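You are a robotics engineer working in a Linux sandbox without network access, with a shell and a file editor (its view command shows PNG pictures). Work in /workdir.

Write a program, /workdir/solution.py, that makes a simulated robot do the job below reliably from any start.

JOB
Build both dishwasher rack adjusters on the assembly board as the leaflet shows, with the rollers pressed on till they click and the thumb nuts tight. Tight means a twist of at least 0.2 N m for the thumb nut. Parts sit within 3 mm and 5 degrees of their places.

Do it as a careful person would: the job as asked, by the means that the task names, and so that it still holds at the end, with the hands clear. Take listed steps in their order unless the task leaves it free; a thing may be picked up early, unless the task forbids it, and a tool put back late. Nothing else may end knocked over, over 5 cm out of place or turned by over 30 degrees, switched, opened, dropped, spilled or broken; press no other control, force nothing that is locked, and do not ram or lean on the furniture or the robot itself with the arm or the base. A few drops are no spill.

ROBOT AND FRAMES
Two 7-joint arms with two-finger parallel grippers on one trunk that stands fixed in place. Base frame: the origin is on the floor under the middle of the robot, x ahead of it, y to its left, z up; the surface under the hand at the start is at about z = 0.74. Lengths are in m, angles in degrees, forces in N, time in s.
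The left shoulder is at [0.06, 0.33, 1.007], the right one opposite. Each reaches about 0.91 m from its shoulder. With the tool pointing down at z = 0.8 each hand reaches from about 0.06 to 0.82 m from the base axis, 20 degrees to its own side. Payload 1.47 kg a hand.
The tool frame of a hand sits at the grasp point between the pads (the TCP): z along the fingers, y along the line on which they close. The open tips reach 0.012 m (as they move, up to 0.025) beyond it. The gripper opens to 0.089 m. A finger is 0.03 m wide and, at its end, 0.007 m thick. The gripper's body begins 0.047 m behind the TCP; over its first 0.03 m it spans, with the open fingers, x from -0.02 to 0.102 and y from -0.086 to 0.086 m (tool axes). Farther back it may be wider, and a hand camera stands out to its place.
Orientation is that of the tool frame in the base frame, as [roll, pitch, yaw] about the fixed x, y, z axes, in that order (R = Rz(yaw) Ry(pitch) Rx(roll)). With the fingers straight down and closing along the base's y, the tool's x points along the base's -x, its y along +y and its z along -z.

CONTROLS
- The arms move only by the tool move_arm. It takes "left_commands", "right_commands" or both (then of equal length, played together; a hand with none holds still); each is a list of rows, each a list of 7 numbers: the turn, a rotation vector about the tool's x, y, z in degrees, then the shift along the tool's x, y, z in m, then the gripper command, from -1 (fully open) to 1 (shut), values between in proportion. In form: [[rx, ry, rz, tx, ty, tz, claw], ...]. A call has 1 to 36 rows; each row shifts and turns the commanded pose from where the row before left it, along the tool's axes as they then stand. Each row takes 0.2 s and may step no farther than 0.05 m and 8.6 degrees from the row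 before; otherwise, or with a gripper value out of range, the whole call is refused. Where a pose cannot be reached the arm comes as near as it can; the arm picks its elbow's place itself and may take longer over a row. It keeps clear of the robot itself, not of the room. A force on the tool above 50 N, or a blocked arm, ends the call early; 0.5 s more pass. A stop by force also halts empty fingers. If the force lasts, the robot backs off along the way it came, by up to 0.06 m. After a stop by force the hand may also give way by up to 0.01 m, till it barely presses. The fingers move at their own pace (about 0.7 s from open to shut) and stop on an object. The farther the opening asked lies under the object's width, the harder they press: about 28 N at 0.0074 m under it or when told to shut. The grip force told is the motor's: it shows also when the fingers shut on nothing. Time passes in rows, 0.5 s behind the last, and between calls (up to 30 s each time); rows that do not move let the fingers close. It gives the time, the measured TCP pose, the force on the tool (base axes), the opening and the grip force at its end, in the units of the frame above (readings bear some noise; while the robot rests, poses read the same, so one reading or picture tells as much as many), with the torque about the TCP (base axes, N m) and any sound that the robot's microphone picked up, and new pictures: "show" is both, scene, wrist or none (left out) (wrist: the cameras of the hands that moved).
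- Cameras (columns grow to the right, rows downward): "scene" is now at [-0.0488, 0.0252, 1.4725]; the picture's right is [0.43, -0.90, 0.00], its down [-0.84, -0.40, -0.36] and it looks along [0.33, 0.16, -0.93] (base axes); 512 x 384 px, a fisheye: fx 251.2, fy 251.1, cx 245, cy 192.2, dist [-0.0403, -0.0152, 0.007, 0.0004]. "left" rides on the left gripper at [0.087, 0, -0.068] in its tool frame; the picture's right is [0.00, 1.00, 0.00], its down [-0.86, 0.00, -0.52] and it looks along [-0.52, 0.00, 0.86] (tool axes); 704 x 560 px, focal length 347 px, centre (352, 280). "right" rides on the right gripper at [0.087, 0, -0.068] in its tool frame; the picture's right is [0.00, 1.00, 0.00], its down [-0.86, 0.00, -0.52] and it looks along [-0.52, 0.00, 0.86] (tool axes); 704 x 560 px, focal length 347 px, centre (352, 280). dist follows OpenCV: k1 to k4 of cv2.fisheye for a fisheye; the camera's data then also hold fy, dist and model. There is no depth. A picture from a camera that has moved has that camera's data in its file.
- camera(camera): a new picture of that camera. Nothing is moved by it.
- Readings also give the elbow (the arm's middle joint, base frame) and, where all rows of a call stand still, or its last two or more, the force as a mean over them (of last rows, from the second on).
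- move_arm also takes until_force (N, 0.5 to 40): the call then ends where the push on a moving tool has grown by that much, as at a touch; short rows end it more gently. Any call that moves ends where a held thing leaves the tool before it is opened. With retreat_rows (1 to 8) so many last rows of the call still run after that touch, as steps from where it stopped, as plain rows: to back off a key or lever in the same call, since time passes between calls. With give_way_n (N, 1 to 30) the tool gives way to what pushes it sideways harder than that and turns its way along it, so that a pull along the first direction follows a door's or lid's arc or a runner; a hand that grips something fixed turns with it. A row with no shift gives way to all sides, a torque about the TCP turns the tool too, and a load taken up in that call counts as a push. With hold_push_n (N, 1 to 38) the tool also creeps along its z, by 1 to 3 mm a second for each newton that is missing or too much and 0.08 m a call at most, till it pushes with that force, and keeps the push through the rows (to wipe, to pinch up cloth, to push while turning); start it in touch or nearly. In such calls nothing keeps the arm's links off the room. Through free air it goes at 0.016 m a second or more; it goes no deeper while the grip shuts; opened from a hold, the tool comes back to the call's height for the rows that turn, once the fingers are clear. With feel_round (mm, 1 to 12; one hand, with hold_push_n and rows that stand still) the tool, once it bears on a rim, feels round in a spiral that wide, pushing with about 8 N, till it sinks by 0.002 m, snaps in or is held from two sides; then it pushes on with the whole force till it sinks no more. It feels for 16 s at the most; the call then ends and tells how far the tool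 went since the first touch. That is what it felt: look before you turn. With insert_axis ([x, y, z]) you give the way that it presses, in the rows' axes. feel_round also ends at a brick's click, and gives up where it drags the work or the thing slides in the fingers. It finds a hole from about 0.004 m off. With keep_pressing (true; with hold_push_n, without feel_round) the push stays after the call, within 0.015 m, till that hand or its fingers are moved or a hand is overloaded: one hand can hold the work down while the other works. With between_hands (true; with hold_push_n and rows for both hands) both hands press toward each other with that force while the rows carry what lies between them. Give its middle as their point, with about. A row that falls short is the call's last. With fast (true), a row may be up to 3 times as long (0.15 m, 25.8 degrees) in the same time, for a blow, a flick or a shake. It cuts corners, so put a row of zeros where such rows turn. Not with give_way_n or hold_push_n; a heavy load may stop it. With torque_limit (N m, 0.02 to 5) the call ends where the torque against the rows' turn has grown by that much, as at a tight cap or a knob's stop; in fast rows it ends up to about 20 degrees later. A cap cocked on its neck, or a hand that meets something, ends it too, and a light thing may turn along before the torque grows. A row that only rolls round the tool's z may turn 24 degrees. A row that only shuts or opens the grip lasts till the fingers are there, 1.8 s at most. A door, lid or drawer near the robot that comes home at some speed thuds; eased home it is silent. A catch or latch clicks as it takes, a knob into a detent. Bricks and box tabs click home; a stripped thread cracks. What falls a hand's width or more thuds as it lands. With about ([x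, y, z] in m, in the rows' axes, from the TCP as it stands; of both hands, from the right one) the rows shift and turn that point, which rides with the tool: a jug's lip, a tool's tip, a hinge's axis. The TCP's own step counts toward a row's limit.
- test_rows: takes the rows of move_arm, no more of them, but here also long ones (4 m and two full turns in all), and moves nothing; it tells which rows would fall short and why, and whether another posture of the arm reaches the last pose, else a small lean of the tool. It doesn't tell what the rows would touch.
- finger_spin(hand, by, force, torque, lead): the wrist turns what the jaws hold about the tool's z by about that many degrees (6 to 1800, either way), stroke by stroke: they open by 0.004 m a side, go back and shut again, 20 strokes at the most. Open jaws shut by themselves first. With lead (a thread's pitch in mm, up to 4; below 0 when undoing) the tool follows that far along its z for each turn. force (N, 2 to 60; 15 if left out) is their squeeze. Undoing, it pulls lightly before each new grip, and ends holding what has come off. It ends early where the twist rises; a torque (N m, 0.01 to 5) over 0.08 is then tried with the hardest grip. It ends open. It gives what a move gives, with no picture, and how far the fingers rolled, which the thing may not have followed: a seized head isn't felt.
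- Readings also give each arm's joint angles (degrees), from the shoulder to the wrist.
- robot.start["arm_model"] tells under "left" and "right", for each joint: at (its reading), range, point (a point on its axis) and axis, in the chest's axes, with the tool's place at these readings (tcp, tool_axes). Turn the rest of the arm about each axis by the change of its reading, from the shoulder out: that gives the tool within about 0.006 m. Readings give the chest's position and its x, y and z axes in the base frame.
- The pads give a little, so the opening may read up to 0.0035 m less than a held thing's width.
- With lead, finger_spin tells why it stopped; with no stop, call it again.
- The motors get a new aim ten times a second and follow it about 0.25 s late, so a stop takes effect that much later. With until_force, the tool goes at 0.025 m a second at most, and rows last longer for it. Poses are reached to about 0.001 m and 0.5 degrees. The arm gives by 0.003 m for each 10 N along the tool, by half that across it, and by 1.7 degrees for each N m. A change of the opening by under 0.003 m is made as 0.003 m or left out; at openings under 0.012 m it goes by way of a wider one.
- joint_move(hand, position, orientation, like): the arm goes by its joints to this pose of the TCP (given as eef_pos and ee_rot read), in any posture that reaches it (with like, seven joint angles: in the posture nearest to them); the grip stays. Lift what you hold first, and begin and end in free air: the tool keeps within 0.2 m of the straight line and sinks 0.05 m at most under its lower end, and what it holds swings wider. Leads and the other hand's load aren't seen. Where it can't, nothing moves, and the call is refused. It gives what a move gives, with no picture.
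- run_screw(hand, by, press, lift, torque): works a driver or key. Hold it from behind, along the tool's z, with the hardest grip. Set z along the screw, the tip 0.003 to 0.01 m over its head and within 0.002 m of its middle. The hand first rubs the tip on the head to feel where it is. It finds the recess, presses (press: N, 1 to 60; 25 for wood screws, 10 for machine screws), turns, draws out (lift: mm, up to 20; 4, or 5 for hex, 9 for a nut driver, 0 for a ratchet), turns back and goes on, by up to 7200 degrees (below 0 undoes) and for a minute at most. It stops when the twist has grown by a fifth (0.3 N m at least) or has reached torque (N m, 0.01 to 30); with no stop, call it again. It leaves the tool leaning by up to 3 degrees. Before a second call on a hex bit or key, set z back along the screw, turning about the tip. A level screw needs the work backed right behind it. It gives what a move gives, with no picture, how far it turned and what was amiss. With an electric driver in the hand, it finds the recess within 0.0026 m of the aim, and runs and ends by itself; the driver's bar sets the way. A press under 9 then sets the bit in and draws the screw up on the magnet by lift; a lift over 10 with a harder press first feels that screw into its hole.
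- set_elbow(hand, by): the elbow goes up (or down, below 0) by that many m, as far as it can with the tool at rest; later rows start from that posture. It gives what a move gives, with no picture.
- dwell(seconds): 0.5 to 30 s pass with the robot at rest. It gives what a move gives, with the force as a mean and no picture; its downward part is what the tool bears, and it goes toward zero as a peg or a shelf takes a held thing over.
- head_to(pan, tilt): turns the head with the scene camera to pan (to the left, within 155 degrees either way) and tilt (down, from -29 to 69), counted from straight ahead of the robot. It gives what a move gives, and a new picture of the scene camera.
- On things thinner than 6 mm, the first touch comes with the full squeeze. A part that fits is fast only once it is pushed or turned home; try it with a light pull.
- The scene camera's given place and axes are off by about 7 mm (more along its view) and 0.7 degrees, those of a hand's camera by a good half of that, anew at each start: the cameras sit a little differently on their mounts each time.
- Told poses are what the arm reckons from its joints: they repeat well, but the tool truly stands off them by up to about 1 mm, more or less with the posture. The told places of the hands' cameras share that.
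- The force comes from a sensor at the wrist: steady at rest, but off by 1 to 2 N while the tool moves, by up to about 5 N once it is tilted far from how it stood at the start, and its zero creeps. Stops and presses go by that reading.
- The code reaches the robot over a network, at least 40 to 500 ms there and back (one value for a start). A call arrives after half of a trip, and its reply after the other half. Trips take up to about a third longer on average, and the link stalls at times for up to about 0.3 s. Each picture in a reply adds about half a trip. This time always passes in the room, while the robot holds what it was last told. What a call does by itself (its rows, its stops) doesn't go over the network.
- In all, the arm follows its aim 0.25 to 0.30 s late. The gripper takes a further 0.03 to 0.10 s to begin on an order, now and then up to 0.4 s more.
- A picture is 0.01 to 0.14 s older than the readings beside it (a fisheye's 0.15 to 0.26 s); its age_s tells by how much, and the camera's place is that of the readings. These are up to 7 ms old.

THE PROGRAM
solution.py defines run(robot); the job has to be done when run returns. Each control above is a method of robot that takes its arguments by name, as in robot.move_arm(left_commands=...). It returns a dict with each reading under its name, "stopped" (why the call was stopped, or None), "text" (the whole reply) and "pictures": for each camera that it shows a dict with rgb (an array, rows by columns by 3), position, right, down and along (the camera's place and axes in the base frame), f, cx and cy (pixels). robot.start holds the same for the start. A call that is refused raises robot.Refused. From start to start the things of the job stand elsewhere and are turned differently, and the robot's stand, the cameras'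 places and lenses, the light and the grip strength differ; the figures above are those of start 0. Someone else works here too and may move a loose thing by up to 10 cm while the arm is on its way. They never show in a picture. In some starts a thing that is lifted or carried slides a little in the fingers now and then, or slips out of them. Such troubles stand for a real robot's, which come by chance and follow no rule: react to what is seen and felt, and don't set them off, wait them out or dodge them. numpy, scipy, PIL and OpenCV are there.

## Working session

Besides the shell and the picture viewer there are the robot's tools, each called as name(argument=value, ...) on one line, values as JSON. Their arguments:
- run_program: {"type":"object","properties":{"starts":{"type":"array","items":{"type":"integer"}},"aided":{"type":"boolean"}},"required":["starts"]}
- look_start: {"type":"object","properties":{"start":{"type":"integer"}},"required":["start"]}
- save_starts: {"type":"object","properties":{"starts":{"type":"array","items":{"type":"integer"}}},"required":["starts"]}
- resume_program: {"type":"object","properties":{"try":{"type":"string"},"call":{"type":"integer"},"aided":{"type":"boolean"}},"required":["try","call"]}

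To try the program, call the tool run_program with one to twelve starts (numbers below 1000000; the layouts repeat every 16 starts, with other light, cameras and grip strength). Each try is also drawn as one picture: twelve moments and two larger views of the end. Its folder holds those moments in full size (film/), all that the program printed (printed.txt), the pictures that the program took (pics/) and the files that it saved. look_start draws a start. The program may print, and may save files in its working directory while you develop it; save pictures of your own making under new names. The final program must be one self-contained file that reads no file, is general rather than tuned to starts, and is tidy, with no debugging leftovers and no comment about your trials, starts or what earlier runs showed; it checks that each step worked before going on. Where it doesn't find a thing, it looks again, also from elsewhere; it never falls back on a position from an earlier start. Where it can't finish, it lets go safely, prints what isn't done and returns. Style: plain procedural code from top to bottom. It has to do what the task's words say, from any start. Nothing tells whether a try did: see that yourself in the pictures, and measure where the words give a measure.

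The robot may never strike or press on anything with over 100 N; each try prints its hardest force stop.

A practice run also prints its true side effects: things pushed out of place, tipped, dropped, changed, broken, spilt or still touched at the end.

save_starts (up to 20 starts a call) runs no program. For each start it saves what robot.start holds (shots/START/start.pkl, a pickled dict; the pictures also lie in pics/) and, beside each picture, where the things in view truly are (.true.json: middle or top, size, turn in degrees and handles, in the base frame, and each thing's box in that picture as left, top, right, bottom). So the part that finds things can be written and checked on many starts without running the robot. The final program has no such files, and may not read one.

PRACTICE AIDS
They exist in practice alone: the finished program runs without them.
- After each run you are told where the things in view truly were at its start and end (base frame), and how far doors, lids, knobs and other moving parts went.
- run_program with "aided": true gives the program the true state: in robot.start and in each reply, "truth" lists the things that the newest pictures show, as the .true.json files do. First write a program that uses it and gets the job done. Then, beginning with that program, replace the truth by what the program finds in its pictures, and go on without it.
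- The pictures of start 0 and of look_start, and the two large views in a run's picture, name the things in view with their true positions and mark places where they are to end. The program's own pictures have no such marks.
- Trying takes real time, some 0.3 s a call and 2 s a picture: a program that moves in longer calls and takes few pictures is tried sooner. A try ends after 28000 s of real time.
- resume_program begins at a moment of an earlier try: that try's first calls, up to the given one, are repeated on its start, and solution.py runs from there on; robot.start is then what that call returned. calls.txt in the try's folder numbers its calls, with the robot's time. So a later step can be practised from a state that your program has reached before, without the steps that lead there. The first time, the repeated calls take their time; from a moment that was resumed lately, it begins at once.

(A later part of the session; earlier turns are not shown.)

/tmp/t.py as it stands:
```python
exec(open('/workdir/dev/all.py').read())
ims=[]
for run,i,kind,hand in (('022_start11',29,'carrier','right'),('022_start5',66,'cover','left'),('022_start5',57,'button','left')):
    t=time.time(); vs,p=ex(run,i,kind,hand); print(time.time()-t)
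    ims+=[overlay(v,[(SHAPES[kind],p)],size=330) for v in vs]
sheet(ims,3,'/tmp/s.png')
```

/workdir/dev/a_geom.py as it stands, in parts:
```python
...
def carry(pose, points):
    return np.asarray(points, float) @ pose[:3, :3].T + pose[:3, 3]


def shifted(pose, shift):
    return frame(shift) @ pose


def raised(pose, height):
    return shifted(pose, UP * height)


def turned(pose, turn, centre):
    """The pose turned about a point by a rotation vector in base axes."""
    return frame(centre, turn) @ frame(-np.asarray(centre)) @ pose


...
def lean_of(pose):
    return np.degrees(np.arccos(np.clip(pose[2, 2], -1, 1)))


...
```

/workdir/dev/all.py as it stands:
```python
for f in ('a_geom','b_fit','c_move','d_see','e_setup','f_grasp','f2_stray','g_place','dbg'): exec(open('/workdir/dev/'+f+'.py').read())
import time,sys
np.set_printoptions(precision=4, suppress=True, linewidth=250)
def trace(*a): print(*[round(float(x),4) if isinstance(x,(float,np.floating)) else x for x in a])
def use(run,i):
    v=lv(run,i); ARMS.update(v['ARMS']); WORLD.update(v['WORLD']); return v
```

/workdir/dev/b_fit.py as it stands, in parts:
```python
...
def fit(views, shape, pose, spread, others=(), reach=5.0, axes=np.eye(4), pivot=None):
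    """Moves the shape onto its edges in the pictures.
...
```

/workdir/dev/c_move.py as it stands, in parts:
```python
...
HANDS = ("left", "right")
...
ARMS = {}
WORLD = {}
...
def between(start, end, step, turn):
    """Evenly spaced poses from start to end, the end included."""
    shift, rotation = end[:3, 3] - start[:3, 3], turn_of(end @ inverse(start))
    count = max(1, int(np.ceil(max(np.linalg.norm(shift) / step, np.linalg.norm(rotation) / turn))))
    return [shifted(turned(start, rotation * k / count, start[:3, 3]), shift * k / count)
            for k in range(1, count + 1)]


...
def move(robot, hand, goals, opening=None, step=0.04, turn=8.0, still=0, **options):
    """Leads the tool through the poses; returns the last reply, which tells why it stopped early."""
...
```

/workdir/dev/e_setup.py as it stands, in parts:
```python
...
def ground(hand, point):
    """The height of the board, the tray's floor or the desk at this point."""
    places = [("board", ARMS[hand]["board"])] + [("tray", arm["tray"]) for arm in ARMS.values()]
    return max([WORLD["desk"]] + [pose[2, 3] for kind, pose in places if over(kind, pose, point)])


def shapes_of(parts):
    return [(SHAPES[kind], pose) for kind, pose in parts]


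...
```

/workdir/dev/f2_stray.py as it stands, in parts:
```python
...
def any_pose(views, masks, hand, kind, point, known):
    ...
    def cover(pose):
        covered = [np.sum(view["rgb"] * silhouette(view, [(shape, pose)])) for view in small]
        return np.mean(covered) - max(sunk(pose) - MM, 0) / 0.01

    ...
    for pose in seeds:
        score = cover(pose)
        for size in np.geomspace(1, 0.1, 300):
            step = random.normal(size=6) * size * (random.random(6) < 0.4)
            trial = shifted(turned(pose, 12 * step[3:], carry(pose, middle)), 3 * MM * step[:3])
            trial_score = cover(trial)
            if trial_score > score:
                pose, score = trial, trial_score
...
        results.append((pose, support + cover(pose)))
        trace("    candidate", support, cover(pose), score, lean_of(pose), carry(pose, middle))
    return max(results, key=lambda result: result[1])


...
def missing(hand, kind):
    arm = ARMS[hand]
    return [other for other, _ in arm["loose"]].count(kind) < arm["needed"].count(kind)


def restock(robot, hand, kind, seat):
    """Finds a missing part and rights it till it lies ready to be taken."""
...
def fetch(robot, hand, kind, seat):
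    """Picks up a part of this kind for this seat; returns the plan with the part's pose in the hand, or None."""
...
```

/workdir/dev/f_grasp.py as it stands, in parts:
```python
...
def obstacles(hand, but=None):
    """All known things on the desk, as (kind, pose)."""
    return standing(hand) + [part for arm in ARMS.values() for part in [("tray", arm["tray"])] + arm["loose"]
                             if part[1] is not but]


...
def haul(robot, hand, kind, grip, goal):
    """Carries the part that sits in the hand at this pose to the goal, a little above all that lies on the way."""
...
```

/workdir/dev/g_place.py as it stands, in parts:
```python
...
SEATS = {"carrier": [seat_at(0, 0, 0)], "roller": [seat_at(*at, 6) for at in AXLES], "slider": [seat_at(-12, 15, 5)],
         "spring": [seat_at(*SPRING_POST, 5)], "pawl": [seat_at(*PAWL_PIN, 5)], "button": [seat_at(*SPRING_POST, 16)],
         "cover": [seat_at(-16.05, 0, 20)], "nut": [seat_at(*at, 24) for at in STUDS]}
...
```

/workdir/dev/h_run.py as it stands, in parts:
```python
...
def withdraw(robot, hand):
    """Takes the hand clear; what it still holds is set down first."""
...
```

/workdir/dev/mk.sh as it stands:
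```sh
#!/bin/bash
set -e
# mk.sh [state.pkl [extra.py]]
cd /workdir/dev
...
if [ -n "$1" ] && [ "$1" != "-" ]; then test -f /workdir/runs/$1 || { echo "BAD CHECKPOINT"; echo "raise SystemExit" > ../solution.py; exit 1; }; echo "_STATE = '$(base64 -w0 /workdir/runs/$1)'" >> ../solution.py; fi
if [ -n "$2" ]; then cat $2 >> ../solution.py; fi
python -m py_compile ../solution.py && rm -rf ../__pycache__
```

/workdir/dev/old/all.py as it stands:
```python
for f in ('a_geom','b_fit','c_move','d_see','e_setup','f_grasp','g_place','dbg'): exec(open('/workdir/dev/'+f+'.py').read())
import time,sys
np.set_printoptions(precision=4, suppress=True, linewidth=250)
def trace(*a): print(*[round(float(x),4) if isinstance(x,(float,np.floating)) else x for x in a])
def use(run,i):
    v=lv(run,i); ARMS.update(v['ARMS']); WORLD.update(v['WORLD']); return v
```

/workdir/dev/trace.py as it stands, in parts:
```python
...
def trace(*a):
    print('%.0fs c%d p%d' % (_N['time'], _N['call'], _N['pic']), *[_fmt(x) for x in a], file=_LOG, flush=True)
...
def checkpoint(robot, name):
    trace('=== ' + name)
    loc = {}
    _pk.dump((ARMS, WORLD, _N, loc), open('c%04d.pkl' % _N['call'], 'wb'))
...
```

View /tmp/s.png

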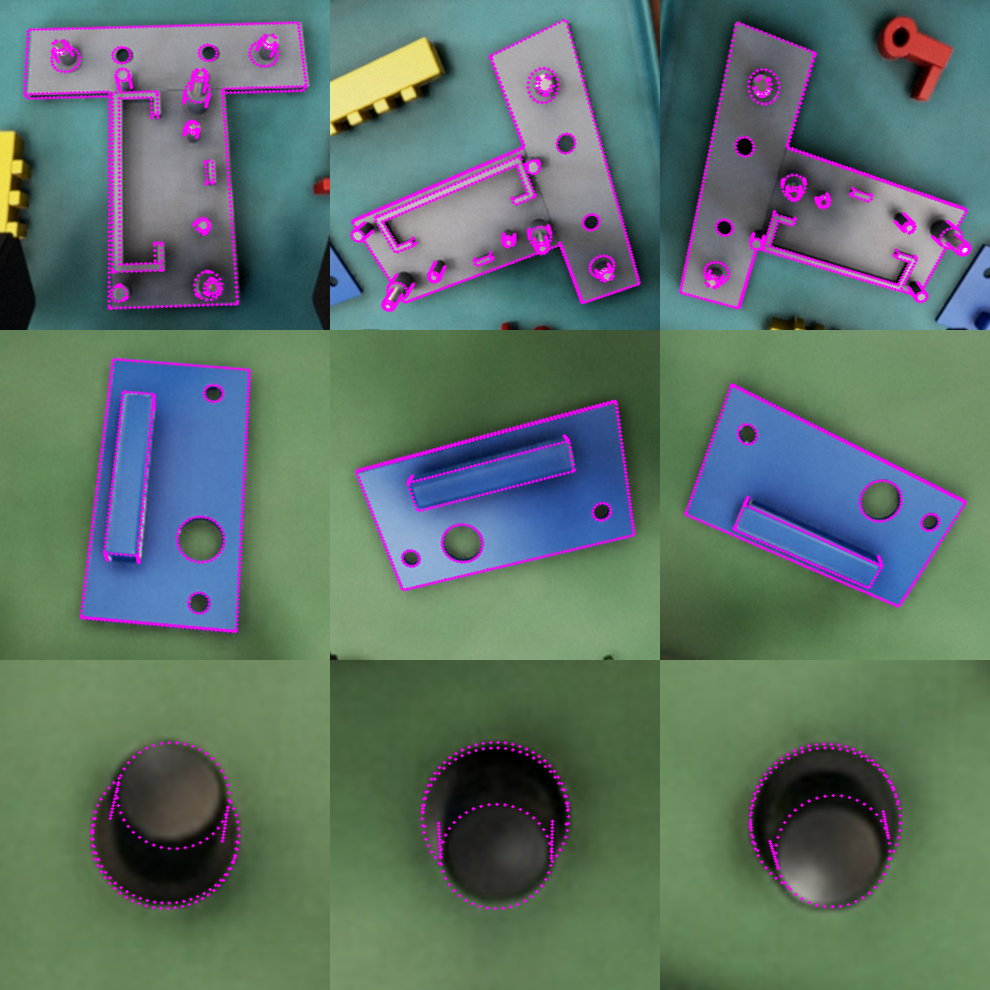

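```bash
cd /workdir/dev; python - <<'E'
def sub(f,a,b,n=1):
    s=open(f).read(); assert a in s,(f,a); open(f,'w').write(s.replace(a,b,n))
sub('f2_stray.py','''        pose, support = fit(views, shape, pose, (2, 2, 2, 5, 5, 5), shapes_of(obstacles(hand)), 4)
        results.append((pose, support + cover(pose)))
        trace("    candidate", support, cover(pose), score, lean_of(pose), carry(pose, middle))
''','''        resting = raised(pose, ground(hand, point) - carry(pose, shape["corners"])[:, 2].min())
        for guess in (pose, resting):
            pose, support = fit(views, shape, guess, (2, 2, 2, 5, 5, 5), shapes_of(obstacles(hand)), 4)
            results.append((pose, support + cover(pose)))
            trace("    candidate", support, cover(pose), score, lean_of(pose), carry(pose, middle))
''')
E
python /tmp/t.py | grep examined | cut -c1-120
cat > xdrop.py <<'E'
def work(robot, to_do):
    seed = int(robot.start['pictures']['left']['rgb'].astype(int).sum()); rng = np.random.default_rng(seed)
    kinds = list(rng.permutation(['slider', 'pawl', 'nut', 'button', 'spring', 'roller']))[:5] + [str(rng.choice(['cover', 'carrier']))]
    hand = str(rng.choice(HANDS))
    for n, kind in enumerate(kinds):
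        kind = str(kind)
        if n == 3:
            withdraw(robot, hand); hand = 'left' if hand == 'right' else 'right'
        arm = ARMS[hand]; seat = SEATS[kind][0]
        checkpoint(robot, 'drop %s %s' % (hand, kind))
        try:
            plan = fetch(robot, hand, kind, seat)
            if plan is None:
                trace('## no plan')
                restock(robot, hand, kind, seat)
                continue
            start = arm['aim']; goal = raised(plan['place'], 0.02)
            path = between(start, goal, 0.02, 8)
            k = int(len(path) * rng.uniform(0, 0.9) ** 2)
            up = raised(path[k], WORLD['desk'] + 0.042 - plan['part'][2, 3] + start[2, 3] - path[k][2, 3] + (0.012 if kind in('slider','cover','carrier') else 0.005))
            haul(robot, hand, kind, plan['grip'], up)
            tilt = rng.choice([0, 25, 45]) if kind not in ('cover', 'carrier') else 0
            move(robot, hand, [raised(turned(arm['aim'], tilt * arm['aim'][:3, 1], arm['aim'][:3, 3]), tilt * 0.0003)], still=1)
            ahead = (goal[:3, 3] - start[:3, 3]) * (1, 1, 0); ahead *= 0.06 / np.linalg.norm(ahead)
            move(robot, hand, [raised(shifted(arm['aim'], ahead), 0.02)], opening=arm['opening'] + 0.02, step=0.025, still=2)
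            arm['last'] = arm['pose'] @ plan['grip']
            trace('## dropped', kind, tilt, arm['last'][:3, 3])
            restock(robot, hand, kind, seat)
            trace('## result', kind, 'MISSING' if missing(hand, kind) else 'ok')
        except RuntimeError as e:
            trace('## result', kind, 'ERROR', e)
        while missing(hand, kind): arm['needed'].remove(kind)
E
./mk.sh - xdrop.py
```

```text
examined carrier 3 1.6001 [ 0.7409 -0.3652  0.7486] [ 0.7253 -0.365   0.7477] 0.076 1.3084
examined cover 3 1.7687 [0.6782 0.3035 0.7457] [0.6768 0.3032 0.7438] 0.376 -4.9735
examined button 3 1.6428 [0.632  0.2427 0.7467] [0.632  0.2432 0.7436] 2.7771 -85.9018
```

run_program(starts=[1,6,9,10,12,15])

```text
start 1: the program ran to its end; ended at 1084 s after 497 calls; force stops 0; side effects: none; picture: runs/023_start1/film.png
truly, at the start (base frame, m): assembly board middle [0.727, -0.092, 0.755], turned -90.0 degrees; adjuster carrier middle [0.771, 0.218, 0.762], turned -90.0 degrees; toothed slider middle [0.731, 0.294, 0.751], turned -90.0 degrees; ratchet pawl middle [0.755, 0.137, 0.751], turned -90.0 degrees; button spring middle [0.701, 0.134, 0.749], turned -90.0 degrees; adjuster button middle [0.653, 0.134, 0.752], turned -90.0 degrees; adjuster cover middle [0.617, 0.23, 0.752], turned -90.0 degrees; adjuster carrier middle [0.771, -0.402, 0.762], turned -90.0 degrees; toothed slider middle [0.731, -0.326, 0.751], turned -90.0 degrees; ratchet pawl middle [0.755, -0.482, 0.751], turned -90.0 degrees; button spring middle [0.701, -0.486, 0.749], turned -90.0 degrees; adjuster button middle [0.653, -0.486, 0.752], turned -90.0 degrees; adjuster cover middle [0.617, -0.39, 0.752], turned -90.0 degrees; rail roller middle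 [0.651, 0.298, 0.752], turned -90.0 degrees; thumb nut middle [0.606, 0.128, 0.756], turned -90.0 degrees; rail roller middle [0.586, 0.298, 0.752], turned -90.0 degrees
truly, at the end (base frame, m): assembly board middle [0.727, -0.092, 0.755], turned -90.0 degrees; adjuster carrier middle [0.768, 0.217, 0.762], turned -90.0 degrees; toothed slider middle [0.68, 0.158, 0.751], turned 169.0 degrees; ratchet pawl middle [0.636, 0.173, 0.751], turned -60.0 degrees; button spring middle [0.697, 0.133, 0.749], turned -90.0 degrees; adjuster button middle [0.698, 0.011, 0.768], turned -92.0 degrees; adjuster cover middle [0.614, 0.23, 0.752], turned -90.0 degrees; adjuster carrier middle [0.76, -0.403, 0.762], turned -89.0 degrees; toothed slider middle [0.731, -0.33, 0.751], turned -96.0 degrees; ratchet pawl middle [0.755, -0.482, 0.751], turned -90.0 degrees; button spring middle [0.662, -0.499, 0.75], turned -81.0 degrees; adjuster button middle [0.653, -0.485, 0.752], turned -90.0 degrees; adjuster cover middle [0.617, -0.39, 0.752], turned -90.0 degrees; rail roller middle [0.646, 0.298, 0.752], turned -90.0 degrees; thumb nut middle [0.602, 0.128, 0.756], turned -90.0 degrees; rail roller middle [0.584, 0.297, 0.752], turned -90.0 degrees
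solution.py:1026: RuntimeWarning: divide by zero encountered in divide
  return dict(view, f=zoom * view["f"], centre=zoom * view["centre"] + shift, rgb=weights / np.sum(weights[weights > 0]))
solution.py:1041: RuntimeWarning: invalid value encountered in multiply
  covered = [np.sum(view["rgb"] * silhouette(view, [(shape, pose)])) for view in small]
Both adjusters are built.

start 6: the program ran to its end; ended at 558 s after 290 calls; force stops 0; side effects: none; picture: runs/023_start6/film.png
truly, at the start (base frame, m): assembly board middle [0.692, 0.014, 0.755], turned -90.0 degrees; adjuster carrier middle [0.74, 0.331, 0.762], turned -89.0 degrees; toothed slider middle [0.699, 0.406, 0.751], turned -89.0 degrees; ratchet pawl middle [0.725, 0.25, 0.751], turned -89.0 degrees; button spring middle [0.672, 0.245, 0.749], turned -89.0 degrees; adjuster button middle [0.624, 0.245, 0.752], turned -89.0 degrees; adjuster cover middle [0.586, 0.34, 0.752], turned -89.0 degrees; adjuster carrier middle [0.736, -0.296, 0.762], turned -90.0 degrees; toothed slider middle [0.696, -0.22, 0.751], turned -90.0 degrees; ratchet pawl middle [0.72, -0.376, 0.751], turned -90.0 degrees; button spring middle [0.666, -0.38, 0.749], turned -90.0 degrees; adjuster button middle [0.618, -0.38, 0.752], turned -90.0 degrees; adjuster cover middle [0.582, -0.284, 0.752], turned -90.0 degrees; rail roller middle [0.619, 0.409, 0.752], turned -89.0 degrees; thumb nut middle [0.577, 0.238, 0.756], turned -89.0 degrees; rail roller middle [0.554, 0.408, 0.752], turned -89.0 degrees
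truly, at the end (base frame, m): assembly board middle [0.692, 0.014, 0.755], turned -90.0 degrees; adjuster carrier middle [0.74, 0.331, 0.762], turned -89.0 degrees; toothed slider middle [0.699, 0.406, 0.751], turned -89.0 degrees; ratchet pawl middle [0.726, 0.25, 0.751], turned -91.0 degrees; button spring middle [0.641, 0.194, 0.746], turned 153.0 degrees; adjuster button middle [0.627, 0.227, 0.752], turned -88.0 degrees; adjuster cover middle [0.586, 0.34, 0.752], turned -89.0 degrees; adjuster carrier middle [0.736, -0.296, 0.762], turned -90.0 degrees; toothed slider middle [0.615, -0.339, 0.751], turned 83.0 degrees; ratchet pawl middle [0.72, -0.376, 0.751], turned -90.0 degrees; button spring middle [0.666, -0.38, 0.749], turned -90.0 degrees; adjuster button middle [0.594, -0.381, 0.752], turned -98.0 degrees; adjuster cover middle [0.582, -0.284, 0.752], turned -90.0 degrees; rail roller middle [0.599, 0.41, 0.752], turned 166.0 degrees; thumb nut middle [0.577, 0.238, 0.756], turned -89.0 degrees; rail roller middle [0.554, 0.408, 0.752], turned -89.0 degrees
Stopped: row 1 steps farther than a row can; nothing moved
Not done: left carrier, right carrier, left roller, left roller, right roller, right roller, left slider, left spring, left pawl, left button, left cover, left nut, left nut, right slider, right pawl, right spring, right button, right cover, right nut, right nut

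start 9: the program ran to its end; ended at 1614 s after 828 calls; force stops 0; side effects: none; picture: runs/023_start9/film.png
truly, at the start (base frame, m): assembly board middle [0.692, 0.014, 0.755], turned -90.0 degrees; adjuster carrier middle [0.736, 0.324, 0.762], turned -90.0 degrees; toothed slider middle [0.696, 0.4, 0.751], turned -90.0 degrees; ratchet pawl middle [0.72, 0.243, 0.751], turned -90.0 degrees; button spring middle [0.666, 0.24, 0.749], turned -90.0 degrees; adjuster button middle [0.618, 0.24, 0.752], turned -90.0 degrees; adjuster cover middle [0.582, 0.336, 0.752], turned -90.0 degrees; adjuster carrier middle [0.736, -0.296, 0.762], turned -90.0 degrees; toothed slider middle [0.696, -0.22, 0.751], turned -90.0 degrees; ratchet pawl middle [0.72, -0.376, 0.751], turned -90.0 degrees; button spring middle [0.666, -0.38, 0.749], turned -90.0 degrees; adjuster button middle [0.618, -0.38, 0.752], turned -90.0 degrees; adjuster cover middle [0.582, -0.284, 0.752], turned -90.0 degrees; rail roller middle [0.616, 0.404, 0.752], turned -90.0 degrees; thumb nut middle [0.571, 0.234, 0.756], turned -90.0 degrees; rail roller middle [0.551, 0.404, 0.752], turned -90.0 degrees
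truly, at the end (base frame, m): assembly board middle [0.691, 0.014, 0.755], turned -90.0 degrees; adjuster carrier middle [0.736, 0.324, 0.762], turned -90.0 degrees; toothed slider middle [0.696, 0.4, 0.751], turned -90.0 degrees; adjuster cover middle [0.582, 0.336, 0.752], turned -90.0 degrees; adjuster carrier middle [0.738, -0.296, 0.762], turned -90.0 degrees; toothed slider middle [0.698, -0.22, 0.751], turned -90.0 degrees; ratchet pawl middle [0.722, -0.377, 0.751], turned -90.0 degrees; button spring middle [0.668, -0.38, 0.749], turned -90.0 degrees; adjuster cover middle [0.584, -0.285, 0.752], turned -91.0 degrees; rail roller middle [0.616, 0.404, 0.752], turned -90.0 degrees; rail roller middle [0.551, 0.404, 0.752], turned -90.0 degrees; rail roller middle [0.618, -0.216, 0.752], turned -90.0 degrees; thumb nut middle [0.58, -0.244, 0.756], turned -168.0 degrees; rail roller middle [0.553, -0.215, 0.752], turned -90.0 degrees; thumb nut middle [0.521, -0.403, 0.756], turned 97.0 degrees; teal parts tray middle [0.669, -0.296, 0.747], turned -90.0 degrees
solution.py:1026: RuntimeWarning: divide by zero encountered in divide
  return dict(view, f=zoom * view["f"], centre=zoom * view["centre"] + shift, rgb=weights / np.sum(weights[weights > 0]))
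solution.py:1041: RuntimeWarning: invalid value encountered in multiply
  covered = [np.sum(view["rgb"] * silhouette(view, [(shape, pose)])) for view in small]
Both adjusters are built.

start 10: the program ran to its end; ended at 310 s after 179 calls; force stops 1, the hardest at 55 N; side effects: none; picture: runs/023_start10/film.png
truly, at the start (base frame, m): assembly board middle [0.692, 0.156, 0.755], turned -90.0 degrees; adjuster carrier middle [0.743, 0.47, 0.762], turned -92.0 degrees; toothed slider middle [0.705, 0.547, 0.751], turned -92.0 degrees; ratchet pawl middle [0.724, 0.39, 0.751], turned -92.0 degrees; button spring middle [0.67, 0.388, 0.749], turned -92.0 degrees; adjuster button middle [0.622, 0.39, 0.752], turned -92.0 degrees; adjuster cover middle [0.589, 0.487, 0.752], turned -92.0 degrees; adjuster carrier middle [0.736, -0.154, 0.762], turned -90.0 degrees; toothed slider middle [0.696, -0.078, 0.751], turned -90.0 degrees; ratchet pawl middle [0.72, -0.235, 0.751], turned -90.0 degrees; button spring middle [0.666, -0.238, 0.749], turned -90.0 degrees; adjuster button middle [0.618, -0.238, 0.752], turned -90.0 degrees; adjuster cover middle [0.582, -0.142, 0.752], turned -90.0 degrees; rail roller middle [0.626, 0.554, 0.752], turned -92.0 degrees; thumb nut middle [0.575, 0.386, 0.756], turned -92.0 degrees; rail roller middle [0.561, 0.556, 0.752], turned -92.0 degrees
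truly, at the end (base frame, m): assembly board middle [0.692, 0.156, 0.755], turned -90.0 degrees; adjuster carrier middle [0.743, 0.47, 0.762], turned -92.0 degrees; toothed slider middle [0.705, 0.547, 0.751], turned -92.0 degrees; button spring middle [0.67, 0.388, 0.749], turned -92.0 degrees; adjuster button middle [0.622, 0.39, 0.752], turned -92.0 degrees; adjuster cover middle [0.589, 0.487, 0.752], turned -92.0 degrees; adjuster carrier middle [0.736, -0.154, 0.762], turned -90.0 degrees; toothed slider middle [0.689, 0.052, 0.769], turned 103.0 degrees; ratchet pawl middle [0.72, -0.235, 0.751], turned -90.0 degrees; adjuster button middle [0.618, -0.238, 0.752], turned -90.0 degrees; adjuster cover middle [0.582, -0.142, 0.752], turned -90.0 degrees; rail roller middle [0.626, 0.554, 0.752], turned -92.0 degrees; thumb nut middle [0.575, 0.386, 0.756], turned -92.0 degrees; rail roller middle [0.561, 0.556, 0.752], turned -92.0 degrees; thumb nut middle [0.539, 0.421, 0.756], turned -92.0 degrees; rail roller middle [0.616, -0.074, 0.752], turned -90.0 degrees
Stopped: row 1 steps farther than a row can; nothing moved
Not done: left carrier, right carrier, left roller, left roller, right roller, right roller, left slider, left spring, left pawl, left button, left cover, left nut, left nut, right slider, right pawl, right spring, right button, right cover, right nut, right nut

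start 12: the program ran to its end; ended at 1161 s after 545 calls; force stops 0; side effects: none; picture: runs/023_start12/film.png
truly, at the start (base frame, m): assembly board middle [0.692, 0.014, 0.755], turned -90.0 degrees; adjuster carrier middle [0.741, 0.335, 0.762], turned -90.0 degrees; toothed slider middle [0.7, 0.41, 0.751], turned -90.0 degrees; ratchet pawl middle [0.725, 0.254, 0.751], turned -90.0 degrees; button spring middle [0.671, 0.25, 0.749], turned -90.0 degrees; adjuster button middle [0.623, 0.25, 0.752], turned -90.0 degrees; adjuster cover middle [0.587, 0.345, 0.752], turned -90.0 degrees; adjuster carrier middle [0.736, -0.296, 0.762], turned -90.0 degrees; toothed slider middle [0.696, -0.22, 0.751], turned -90.0 degrees; ratchet pawl middle [0.72, -0.376, 0.751], turned -90.0 degrees; button spring middle [0.666, -0.38, 0.749], turned -90.0 degrees; adjuster button middle [0.618, -0.38, 0.752], turned -90.0 degrees; adjuster cover middle [0.582, -0.284, 0.752], turned -90.0 degrees; rail roller middle [0.62, 0.414, 0.752], turned -90.0 degrees; thumb nut middle [0.576, 0.243, 0.756], turned -90.0 degrees; rail roller middle [0.555, 0.413, 0.752], turned -90.0 degrees
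truly, at the end (base frame, m): assembly board middle [0.692, 0.014, 0.755], turned -90.0 degrees; adjuster carrier middle [0.741, 0.334, 0.762], turned -89.0 degrees; toothed slider middle [0.701, 0.404, 0.751], turned -90.0 degrees; adjuster button middle [0.602, 0.416, 0.752], turned -177.0 degrees; adjuster cover middle [0.587, 0.345, 0.752], turned -90.0 degrees; adjuster carrier middle [0.738, -0.295, 0.762], turned -90.0 degrees; toothed slider middle [0.696, -0.22, 0.751], turned -90.0 degrees; ratchet pawl middle [0.72, -0.376, 0.751], turned -90.0 degrees; button spring middle [0.689, -0.161, 0.746], turned 164.0 degrees; adjuster button middle [0.618, -0.38, 0.752], turned -90.0 degrees; adjuster cover middle [0.585, -0.281, 0.752], turned -90.0 degrees; rail roller middle [0.555, 0.413, 0.752], turned -90.0 degrees; thumb nut middle [0.524, 0.285, 0.756], turned -142.0 degrees; rail roller middle [0.616, -0.215, 0.752], turned -90.0 degrees; thumb nut middle [0.579, -0.349, 0.756], turned 75.0 degrees; rail roller middle [0.551, -0.215, 0.752], turned -90.0 degrees
Both adjusters are built.

start 15: the program ran to its end; ended at 602 s after 318 calls; force stops 0; side effects: none; picture: runs/023_start15/film.png
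truly, at the start (base frame, m): assembly board middle [0.692, 0.085, 0.755], turned -90.0 degrees; adjuster carrier middle [0.736, 0.395, 0.762], turned -90.0 degrees; toothed slider middle [0.696, 0.47, 0.751], turned -90.0 degrees; ratchet pawl middle [0.72, 0.314, 0.751], turned -90.0 degrees; button spring middle [0.666, 0.311, 0.749], turned -90.0 degrees; adjuster button middle [0.618, 0.311, 0.752], turned -90.0 degrees; adjuster cover middle [0.582, 0.407, 0.752], turned -90.0 degrees; adjuster carrier middle [0.742, -0.231, 0.762], turned -90.0 degrees; toothed slider middle [0.702, -0.156, 0.751], turned -90.0 degrees; ratchet pawl middle [0.726, -0.312, 0.751], turned -90.0 degrees; button spring middle [0.672, -0.315, 0.749], turned -90.0 degrees; adjuster button middle [0.624, -0.315, 0.752], turned -90.0 degrees; adjuster cover middle [0.588, -0.219, 0.752], turned -90.0 degrees; rail roller middle [0.616, 0.475, 0.752], turned -90.0 degrees; thumb nut middle [0.571, 0.305, 0.756], turned -90.0 degrees; rail roller middle [0.551, 0.475, 0.752], turned -90.0 degrees
truly, at the end (base frame, m): assembly board middle [0.692, 0.085, 0.755], turned -90.0 degrees; adjuster carrier middle [0.736, 0.395, 0.762], turned -90.0 degrees; toothed slider middle [0.696, 0.47, 0.751], turned -90.0 degrees; adjuster cover middle [0.582, 0.407, 0.752], turned -90.0 degrees; adjuster carrier middle [0.743, -0.231, 0.762], turned -90.0 degrees; toothed slider middle [0.696, -0.139, 0.751], turned -95.0 degrees; ratchet pawl middle [0.607, -0.28, 0.751], turned -161.0 degrees; button spring middle [0.672, -0.315, 0.749], turned -90.0 degrees; adjuster button middle [0.624, -0.315, 0.752], turned -90.0 degrees; adjuster cover middle [0.592, -0.215, 0.752], turned -90.0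 degrees; rail roller middle [0.625, 0.455, 0.752], turned -94.0 degrees; thumb nut middle [0.582, 0.345, 0.756], turned 68.0 degrees; rail roller middle [0.551, 0.475, 0.752], turned -90.0 degrees; thumb nut middle [0.534, 0.339, 0.756], turned -90.0 degrees; rail roller middle [0.623, -0.15, 0.752], turned -91.0 degrees; thumb nut middle [0.577, -0.32, 0.756], turned -90.0 degrees
Both adjusters are built.
```

```bash
cd /workdir/dev; wc -l *.py mk.sh; cat mk.sh; cat a_geom.py b_fit.py
```

```text
   212 a_geom.py
     6 all.py
   132 b_fit.py
    85 ba.py
    43 base.py
   182 c_move.py
    16 cam.py
   144 d_see.py
    42 dbg.py
   151 e_setup.py
   264 f2_stray.py
   175 f_grasp.py
   275 g_place.py
    96 h_run.py
    27 ortho.py
    11 show.py
    17 t1.py
    42 t2.py
    26 t3.py
    60 trace.py
    23 x1.py
    20 x2.py
     9 x3.py
    32 xdrop.py
    25 z_test.py
     8 mk.sh
  2123 total
#!/bin/bash
set -e
# mk.sh [state.pkl [extra.py]]
cd /workdir/dev
cat a_geom.py b_fit.py c_move.py d_see.py e_setup.py f_grasp.py f2_stray.py g_place.py h_run.py trace.py > ../solution.py
if [ -n "$1" ] && [ "$1" != "-" ]; then test -f /workdir/runs/$1 || { echo "BAD CHECKPOINT"; echo "raise SystemExit" > ../solution.py; exit 1; }; echo "_STATE = '$(base64 -w0 /workdir/runs/$1)'" >> ../solution.py; fi
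if [ -n "$2" ]; then cat $2 >> ../solution.py; fi
python -m py_compile ../solution.py && rm -rf ../__pycache__
"""Builds two dishwasher rack adjusters on the assembly board, step by step as the leaflet shows."""
import itertools

import cv2
import numpy as np
from scipy.optimize import least_squares
from scipy.spatial import ConvexHull
from scipy.spatial.transform import Rotation

MM = 0.001
UP = np.array([0.0, 0.0, 1.0])


# ---------------------------------------------------------------- frames

def frame(position=(0, 0, 0), turn=(0, 0, 0)):
    """A 4 x 4 pose from a position and a rotation vector in degrees."""
    pose = np.eye(4)
    pose[:3, :3] = Rotation.from_rotvec(turn, degrees=True).as_matrix()
    pose[:3, 3] = position
    return pose


def flat(x, y, z, yaw=0.0):
    return frame((x, y, z), (0, 0, yaw))


def inverse(pose):
    return np.linalg.inv(pose)


def carry(pose, points):
    return np.asarray(points, float) @ pose[:3, :3].T + pose[:3, 3]


def shifted(pose, shift):
    return frame(shift) @ pose


def raised(pose, height):
    return shifted(pose, UP * height)


def turned(pose, turn, centre):
    """The pose turned about a point by a rotation vector in base axes."""
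    return frame(centre, turn) @ frame(-np.asarray(centre)) @ pose


def turn_of(pose):
    return Rotation.from_matrix(pose[:3, :3]).as_rotvec(degrees=True)


def wrap(angle):
    return (angle + 180.0) % 360.0 - 180.0


def yaw_of(pose):
    return np.degrees(np.arctan2(pose[1, 0] - pose[0, 1], pose[0, 0] + pose[1, 1]))


def levelled(pose, like):
    """The pose laid flat at the height of another."""
    return flat(pose[0, 3], pose[1, 3], like[2, 3], yaw_of(pose))


def lean_of(pose):
    return np.degrees(np.arccos(np.clip(pose[2, 2], -1, 1)))


def apart(a, b):
    """Level distance between two poses."""
    return np.linalg.norm(a[:2, 3] - b[:2, 3])


# ---------------------------------------------------------------- shapes of the things (mm)

def block(x0, x1, y0, y1, z0, z1):
    return {"corners": np.array(list(itertools.product((x0, x1), (y0, y1), (z0, z1)))) * MM, "block": True}


def circle(x, y, z, radius, count):
    angle = np.arange(count) * 2 * np.pi / count
    out = np.stack([np.cos(angle), np.sin(angle), 0 * angle], 1)
    return (np.array([x, y, z]) + radius * out) * MM, np.cross(UP, out)


def drum(x, y, z0, z1, r0, r1=None):
    r1 = r0 if r1 is None else r1
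    corners = np.vstack([circle(x, y, z0, r0, 16)[0], circle(x, y, z1, r1, 16)[0]])
    return {"corners": corners, "drum": (x, y, z0, z1, r0, r1)}


def stroke(a, b, spacing):
    """Points along a straight edge, with its direction."""
    length = np.linalg.norm(b - a)
    count = max(1, int(length / spacing))
    share = (np.arange(count) + 0.5) / count
    return a + np.outer(share, b - a), np.tile((b - a) / length, (count, 1))


def depth_outside(shape, points):
    """How far each point lies outside the shape (below 0: inside), in the shape's frame."""
    planes = shape["planes"]
    return np.maximum.reduceat(points @ planes[:, :3].T + planes[:, 3], shape["first"], axis=1).min(1)


def build(solids, holes=(), lines=(), spacing=1.5):
    """A shape: convex solids, the edges that show on them, and lines printed on it."""
    hulls = [ConvexHull(s["corners"]) for s in solids]
    planes = [np.unique(hull.equations.round(7), axis=0) for hull in hulls]
    shape = {"solids": solids, "holes": holes, "planes": np.vstack(planes),
             "first": np.cumsum([0] + [len(p) for p in planes[:-1]]),
             "corners": np.vstack([s["corners"] for s in solids])}
    edges = [(np.zeros((0, 3)), np.zeros((0, 3)))]

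    def add_edge(points, along, one, other):
        side = 0.15 * MM * (one - other)
        keep = (depth_outside(shape, points + side) > 0) == (depth_outside(shape, points - side) > 0)
        edges.append((points[keep], along[keep]))

    for solid in solids:
        corners = solid["corners"]
        if "block" in solid:
            for a, b in itertools.combinations(corners, 2):
                if np.sum(a != b) == 1:
                    outward = np.diag(np.sign(a - corners.mean(0)))[a == b]
                    add_edge(*stroke(a, b, spacing * MM), *outward)
        elif "drum" in solid:
            x, y, z0, z1, r0, r1 = solid["drum"]
            for z, radius, end in ((z0, r0, -UP), (z1, r1, UP)):
                points, along = circle(x, y, z, radius, max(12, int(6.3 * radius / spacing)))
                add_edge(points, along, np.cross(along, UP), end)
    edges += [circle(*hole, max(16, int(6.3 * hole[3] / spacing))) for hole in holes]
    printed = [stroke(np.array(a) * MM, np.array(b) * MM, spacing * MM) for a, b in lines]
    shape["points"] = np.vstack([points for points, _ in edges + printed])
    shape["along"] = np.vstack([along for _, along in edges + printed])
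    shape["printed"] = np.arange(len(shape["points"])) >= sum(len(points) for points, _ in edges)
    shape["bounds"] = [(s["corners"].mean(0), np.linalg.norm(s["corners"] - s["corners"].mean(0), axis=1).max() + MM)
                       for s in solids]
    shape["middle"] = np.average([middle for middle, _ in shape["bounds"]], 0, [hull.volume for hull in hulls])
    shape["height"] = shape["corners"][:, 2].max()
    shape["radius"] = np.linalg.norm(shape["corners"][:, :2], axis=1).max()
    return shape


def joined(pieces):
    """One shape made of (shape, shift) pairs."""
    solids, holes = [], []
    for shape, shift in pieces:
        x, y, z = shift / MM
        holes += [np.add(hole, (x, y, z, 0)) for hole in shape["holes"]]
        solids += [drum(*np.add(solid["drum"], (x, y, z, z, 0, 0))) if "drum" in solid
                   else dict(solid, corners=solid["corners"] + shift) for solid in shape["solids"]]
    return build(solids, holes, spacing=2)


def pin(x, y, z0, z1, radius, chamfer, tip):
    return [drum(x, y, z0, z1 - chamfer, radius), drum(x, y, z1 - chamfer, z1, radius, tip)]


STATIONS = {"left": 78, "right": -78}
AXLES = ((51, 50), (51, -50))
STUDS = ((24.85, -14), (-60.2, -14))
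PAWL_PIN = (8.35, -11)
SPRING_POST = (-36.1, -13)
OUTLINE = ((71, 72), (71, -72), (31, -72), (31, -30), (-71, -30), (-71, 30), (31, 30), (31, 72))

SHAPES = {
    "board": build(
        [block(-85.5, 84.5, -160, 160, -20, 0)]
        + [s for middle in STATIONS.values() for y in (-22, 22) for s in pin(53, middle + y, 0, 10, 4, 3, 2)],
        lines=[((a[0], a[1] + middle, 0), (b[0], b[1] + middle, 0)) for middle in STATIONS.values()
               for a, b in zip(OUTLINE, OUTLINE[1:] + OUTLINE[:1])], spacing=3),
    "tray": build([block(-160, 160, -120, -116.5, 0, 10), block(-160, 160, 116.5, 120, 0, 10),
                   block(-160, -156.5, -120, 120, 0, 10), block(156.5, 160, -120, 120, 0, 10)], spacing=5),
    "tray outline": build([block(-160, 160, -120, 120, 9.5, 10)], spacing=5),
    "carrier": build(
        [block(33, 69, -70, 70, 0, 5), block(-69, 33, -28, 28, 0, 5), block(-53.6, 29.6, 22.6, 25.8, 5, 11),
         block(-53.6, -50.6, 4.4, 22.6, 5, 11), block(26.6, 29.6, 4.4, 22.6, 5, 11),
         block(-50.6, -42, 4.4, 7.4, 5, 11), block(18, 26.6, 4.4, 7.4, 5, 11), block(-15.5, -5.5, -20, -17, 5, 11),
         drum(-62.1, 22, 5, 20, 3), drum(34, 20, 5, 20, 3)]
        + pin(*PAWL_PIN, 5, 19, 3, 1, 2) + pin(*SPRING_POST, 5, 23, 3, 0.8, 2.2)
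        + [s for at in AXLES for s in [drum(*at, 5, 6, 7)] + pin(*at, 6, 18.2, 3.9, 1.2, 2.7)]
        + [s for at in STUDS for s in [drum(*at, 5, 20, 5.5)] + pin(*at, 20, 36.2, 3, 1, 2)],
        holes=[(53, 22, 5, 4.5), (53, -22, 5, 4.5)], spacing=2),
    "roller": build([drum(0, 0, 1.2, 8, 15.2, 12.3), drum(0, 0, 8, 15.6, 12.3, 15.1)], spacing=1),
    "slider": build([block(-38, 38, -7, 7, 0, 14)]
                    + [block(x - 3, x + 3, -11.5, -7, 0, 14) for x in (-21, -7, 7, 21)]),
    "pawl": build([drum(0, 0, 0, 14, 7), block(-22.7, -3, -4, 4, 0, 14),
                   block(-22.2, -17.5, 4, 17.3, 0, 14)], holes=[(0, 0, 14, 3.5)], spacing=1),
    "spring": build([drum(0, 0, 0.5, 11, 5.8)], holes=[(0, 0, 11, 4.4)], spacing=0.7),
    "button": build([drum(0, 0, 0, 2.5, 10), drum(0, 0, 2.5, 16.6, 7.8, 7.1)], spacing=1),
    "cover": build([block(-53, 53, -28, 28, 0, 4), block(-31.4, 31.4, 9.2, 20.8, 4, 16)],
                   holes=[(41, -14, 4, 3.8), (-44.2, -14, 4, 3.8), (-20.2, -13, 4, 8.8)]),
    "nut": build([drum(0, 0, 0, 3, 8), drum(0, 0, 3, 15, 5.8), drum(0, 0, 15, 24, 12.9)],
                 holes=[(0, 0, 24, 3.2)], spacing=1),
}


def tip_depth(opening):
    """How far the finger tips reach beyond the TCP: the fingers swing on links."""
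    return np.sqrt(0.055 ** 2 - (opening / 2 - 0.0089) ** 2) - 0.030


def fingers(opening):
    """The two fingers and their links as a shape in the tool's frame."""
    half, tip = opening / 2 / MM, tip_depth(opening) / MM
    sections = (((15.5, half, half + 7.5, tip), (15.5, half, half + 13, tip - 42)),
                ((17, half + 5, half + 20, tip - 37), (19, half, half + 28, tip - 48), (20, 0, 66, -60)))
    return build([{"corners": np.array([(sx * x, side * y, z) for x, y0, y1, z in cuts
                                        for y in (y0, y1) for sx in (-1, 1)]) * MM}
                  for cuts in sections for side in (-1, 1)])


# ---------------------------------------------------------------- fitting shapes to pictures

def project(view, points):
    local = (points - view["camera"][:3, 3]) @ view["camera"][:3, :3]
    return local[..., :2] / np.maximum(local[..., 2:], 0.01) * view["f"] + view["centre"]


def on_level(view, pixels, z):
    """Where the rays through these pixels meet the level z."""
    slope = (np.asarray(pixels, float) - view["centre"]) / view["f"]
    rays = np.concatenate([slope, np.ones_like(slope[..., :1])], -1) @ view["camera"][:3, :3].T
    eye = view["camera"][:3, 3]
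    return eye + rays * ((z - eye[2]) / np.minimum(rays[..., 2:], -0.05))


def sample(image, pixels):
    pixels = pixels.astype(np.float32)
    return cv2.remap(image, pixels[..., 0], pixels[..., 1], cv2.INTER_LINEAR, borderMode=cv2.BORDER_REPLICATE)


def hidden(shape, pose, points, eye, slack):
    """Which points the shape hides from the eye, with its faces moved outward by slack."""
    back = inverse(pose)
    points, eye = carry(back, points), carry(back, eye)
    rays = (points - eye) / np.linalg.norm(points - eye, axis=1, keepdims=True)
    behind = np.zeros(len(points), bool)
    for planes, (middle, radius) in zip(np.split(shape["planes"], shape["first"][1:]), shape["bounds"]):
        near = np.flatnonzero(~behind & ((rays @ (middle - eye)) ** 2 > (middle - eye) @ (middle - eye) - radius ** 2))
        at_point = points[near] @ planes[:, :3].T + planes[:, 3] - slack
        slope = planes[:, :3] @ eye + planes[:, 3] - slack - at_point
        crossing = -at_point / np.where(np.abs(slope) < 1e-12, 1e-12, slope)
        enter = crossing.max(1, where=slope <= -1e-12, initial=0.0)
        behind[near] = enter < crossing.min(1, where=slope > -1e-12, initial=1.0)
    return behind


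def visible_edges(view, shape, pose, others, margin=6):
    """The edge points that show in the picture: their places on the shape, pixels, normals and kind."""
    eye = view["camera"][:3, 3]
    local_eye = carry(inverse(pose), eye)
    edges = [(shape["points"], shape["along"])]
    for solid in shape["solids"]:
        if "drum" in solid and solid["drum"][3] - solid["drum"][2] >= 2.5:
            x, y, z0, z1, r0, r1 = np.array(solid["drum"]) * MM
            toward = local_eye[:2] - (x, y)
            radius_at_eye = r0 + (r1 - r0) * (local_eye[2] - z0) / (z1 - z0)
            if abs(radius_at_eye) < 0.8 * np.linalg.norm(toward):
                for side in (-1, 1):
                    angle = np.arctan2(toward[1], toward[0]) + side * np.arccos(radius_at_eye / np.linalg.norm(toward))
                    out = np.array([np.cos(angle), np.sin(angle), 0])
                    edges.append(stroke((x, y, z0) + r0 * out, (x, y, z1) + r1 * out, 1.2 * MM))
    points = np.vstack([p for p, _ in edges])
    along = np.vstack([a for _, a in edges])
    printed = np.pad(shape["printed"], (0, len(points) - len(shape["printed"])))
    world = carry(pose, points)
    pixels = project(view, world)
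    step = project(view, carry(pose, points + along * 0.2 * MM)) - pixels
    normals = step[:, ::-1] * (1, -1) / (np.linalg.norm(step, axis=1, keepdims=True) + 1e-9)
    keep = np.flatnonzero(((pixels > margin) & (pixels + margin < view["rgb"].shape[1::-1])).all(1))
    blockers = [(shape, pose, -0.12 * MM), (view["fingers"], view["tool"], 0.3 * MM)]
    for blocker, place, slack in blockers + [(s, p, 0.3 * MM) for s, p in others]:
        if len(keep):
            keep = keep[~hidden(blocker, place, world[keep], eye, slack)]
    return points[keep], pixels[keep], normals[keep], printed[keep]


def edge_strength(view, pixels, normals, printed, reach):
    """Offsets along the normals, and how strongly an edge (or a dark printed line) shows at each."""
    offsets = np.arange(-np.ceil(reach) - 2, np.ceil(reach) + 2.1, 0.5)
    spots = pixels[:, None] + offsets[None, :, None] * normals[:, None]
    sideways = (normals[:, ::-1] * (1, -1))[:, None]
    colours = sum(sample(view["smooth"], spots + k * sideways) for k in (-1, 0, 1)) / 3
    step = np.linalg.norm(colours[:, 5:-3] - colours[:, 3:-5], axis=2)
    grey = colours.sum(2)
    line = np.maximum(grey[:, 8:] + grey[:, :-8] - 2 * grey[:, 4:-4], 0) / 4
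    return offsets[4:-4], np.where(printed[:, None], line, step)


def match_edges(view, shape, pose, others, reach):
    """Pairs each visible edge point with the nearest clear edge in the picture."""
    points, pixels, normals, printed = visible_edges(view, shape, pose, others)
    if len(points) == 0:
        return points, pixels, normals, np.zeros(0)
    offsets, strength = edge_strength(view, pixels, normals, printed, reach + 1)
    inner = strength[:, 1:-1]
    peaks = np.where((inner >= strength[:, :-2]) & (inner > strength[:, 2:]), inner, 0)
    best = np.argmax(np.sqrt(peaks) * np.exp(-0.7 * (offsets[1:-1] / reach) ** 2), axis=1) + 1
    rows = np.arange(len(points))
    before, top, after = (strength[rows, best + k] for k in (-1, 0, 1))
    fraction = np.clip((after - before) / np.maximum(2 * (2 * top - before - after), 1e-6), -0.5, 0.5)
    found = pixels + normals * (offsets[best] + 0.5 * fraction)[:, None]
    return points, found, normals, np.clip((peaks[rows, best - 1] - 3) / 15, 0, 1)


def fit(views, shape, pose, spread, others=(), reach=5.0, axes=np.eye(4), pivot=None):
    """Moves the shape onto its edges in the pictures.

    spread tells how far it may be off: three shifts (mm) and three turns (degrees) in the given axes.
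    Returns the pose and the share of its visible edges that the pictures bear out.
    """
    base = frame(carry(pose, shape["middle"]) if pivot is None else pivot)
    base[:3, :3] = axes[:3, :3]
    local, scale = inverse(base) @ pose, np.array(spread, float) * ([MM] * 3 + [1] * 3)

    def placed(change):
        return base @ frame(*np.split(change * scale, 2)) @ local

    def misfit(change):
        moved = placed(change)
        return np.concatenate([((project(view, carry(moved, points)) - found) * normals).sum(1)
                               for view, (points, found, normals, _) in zip(views, matches)])

    change = np.zeros(6)
    for width in np.geomspace(reach, 1.5, 5):
        matches = [match_edges(view, shape, placed(change), others, width) for view in views]
        weight = np.concatenate([match[3] for match in matches])
        if len(weight) < 12:
            return pose, 0.0
        for narrowing in (1.0, 0.6, 0.35):
            error = misfit(change)
            slopes = np.stack([misfit(change + step) - error for step in np.eye(6) * 0.01], 1) / 0.01
            trust = 0.5 * weight / (1 + (error / (width * narrowing)) ** 2) ** 2
            change -= np.linalg.solve(slopes.T * trust @ slopes + np.eye(6), slopes.T * trust @ error + change)
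    return placed(change), np.mean((np.abs(misfit(change)) < 1.0) & (weight > 0.15))


def best_fit(views, shape, guesses, spread, others=(), reach=5.0, **options):
    """The best borne out of the fits from several first guesses."""
    return max((fit(views, shape, guess, spread, others, reach, **options) for guess in guesses),
               key=lambda result: result[1])
```

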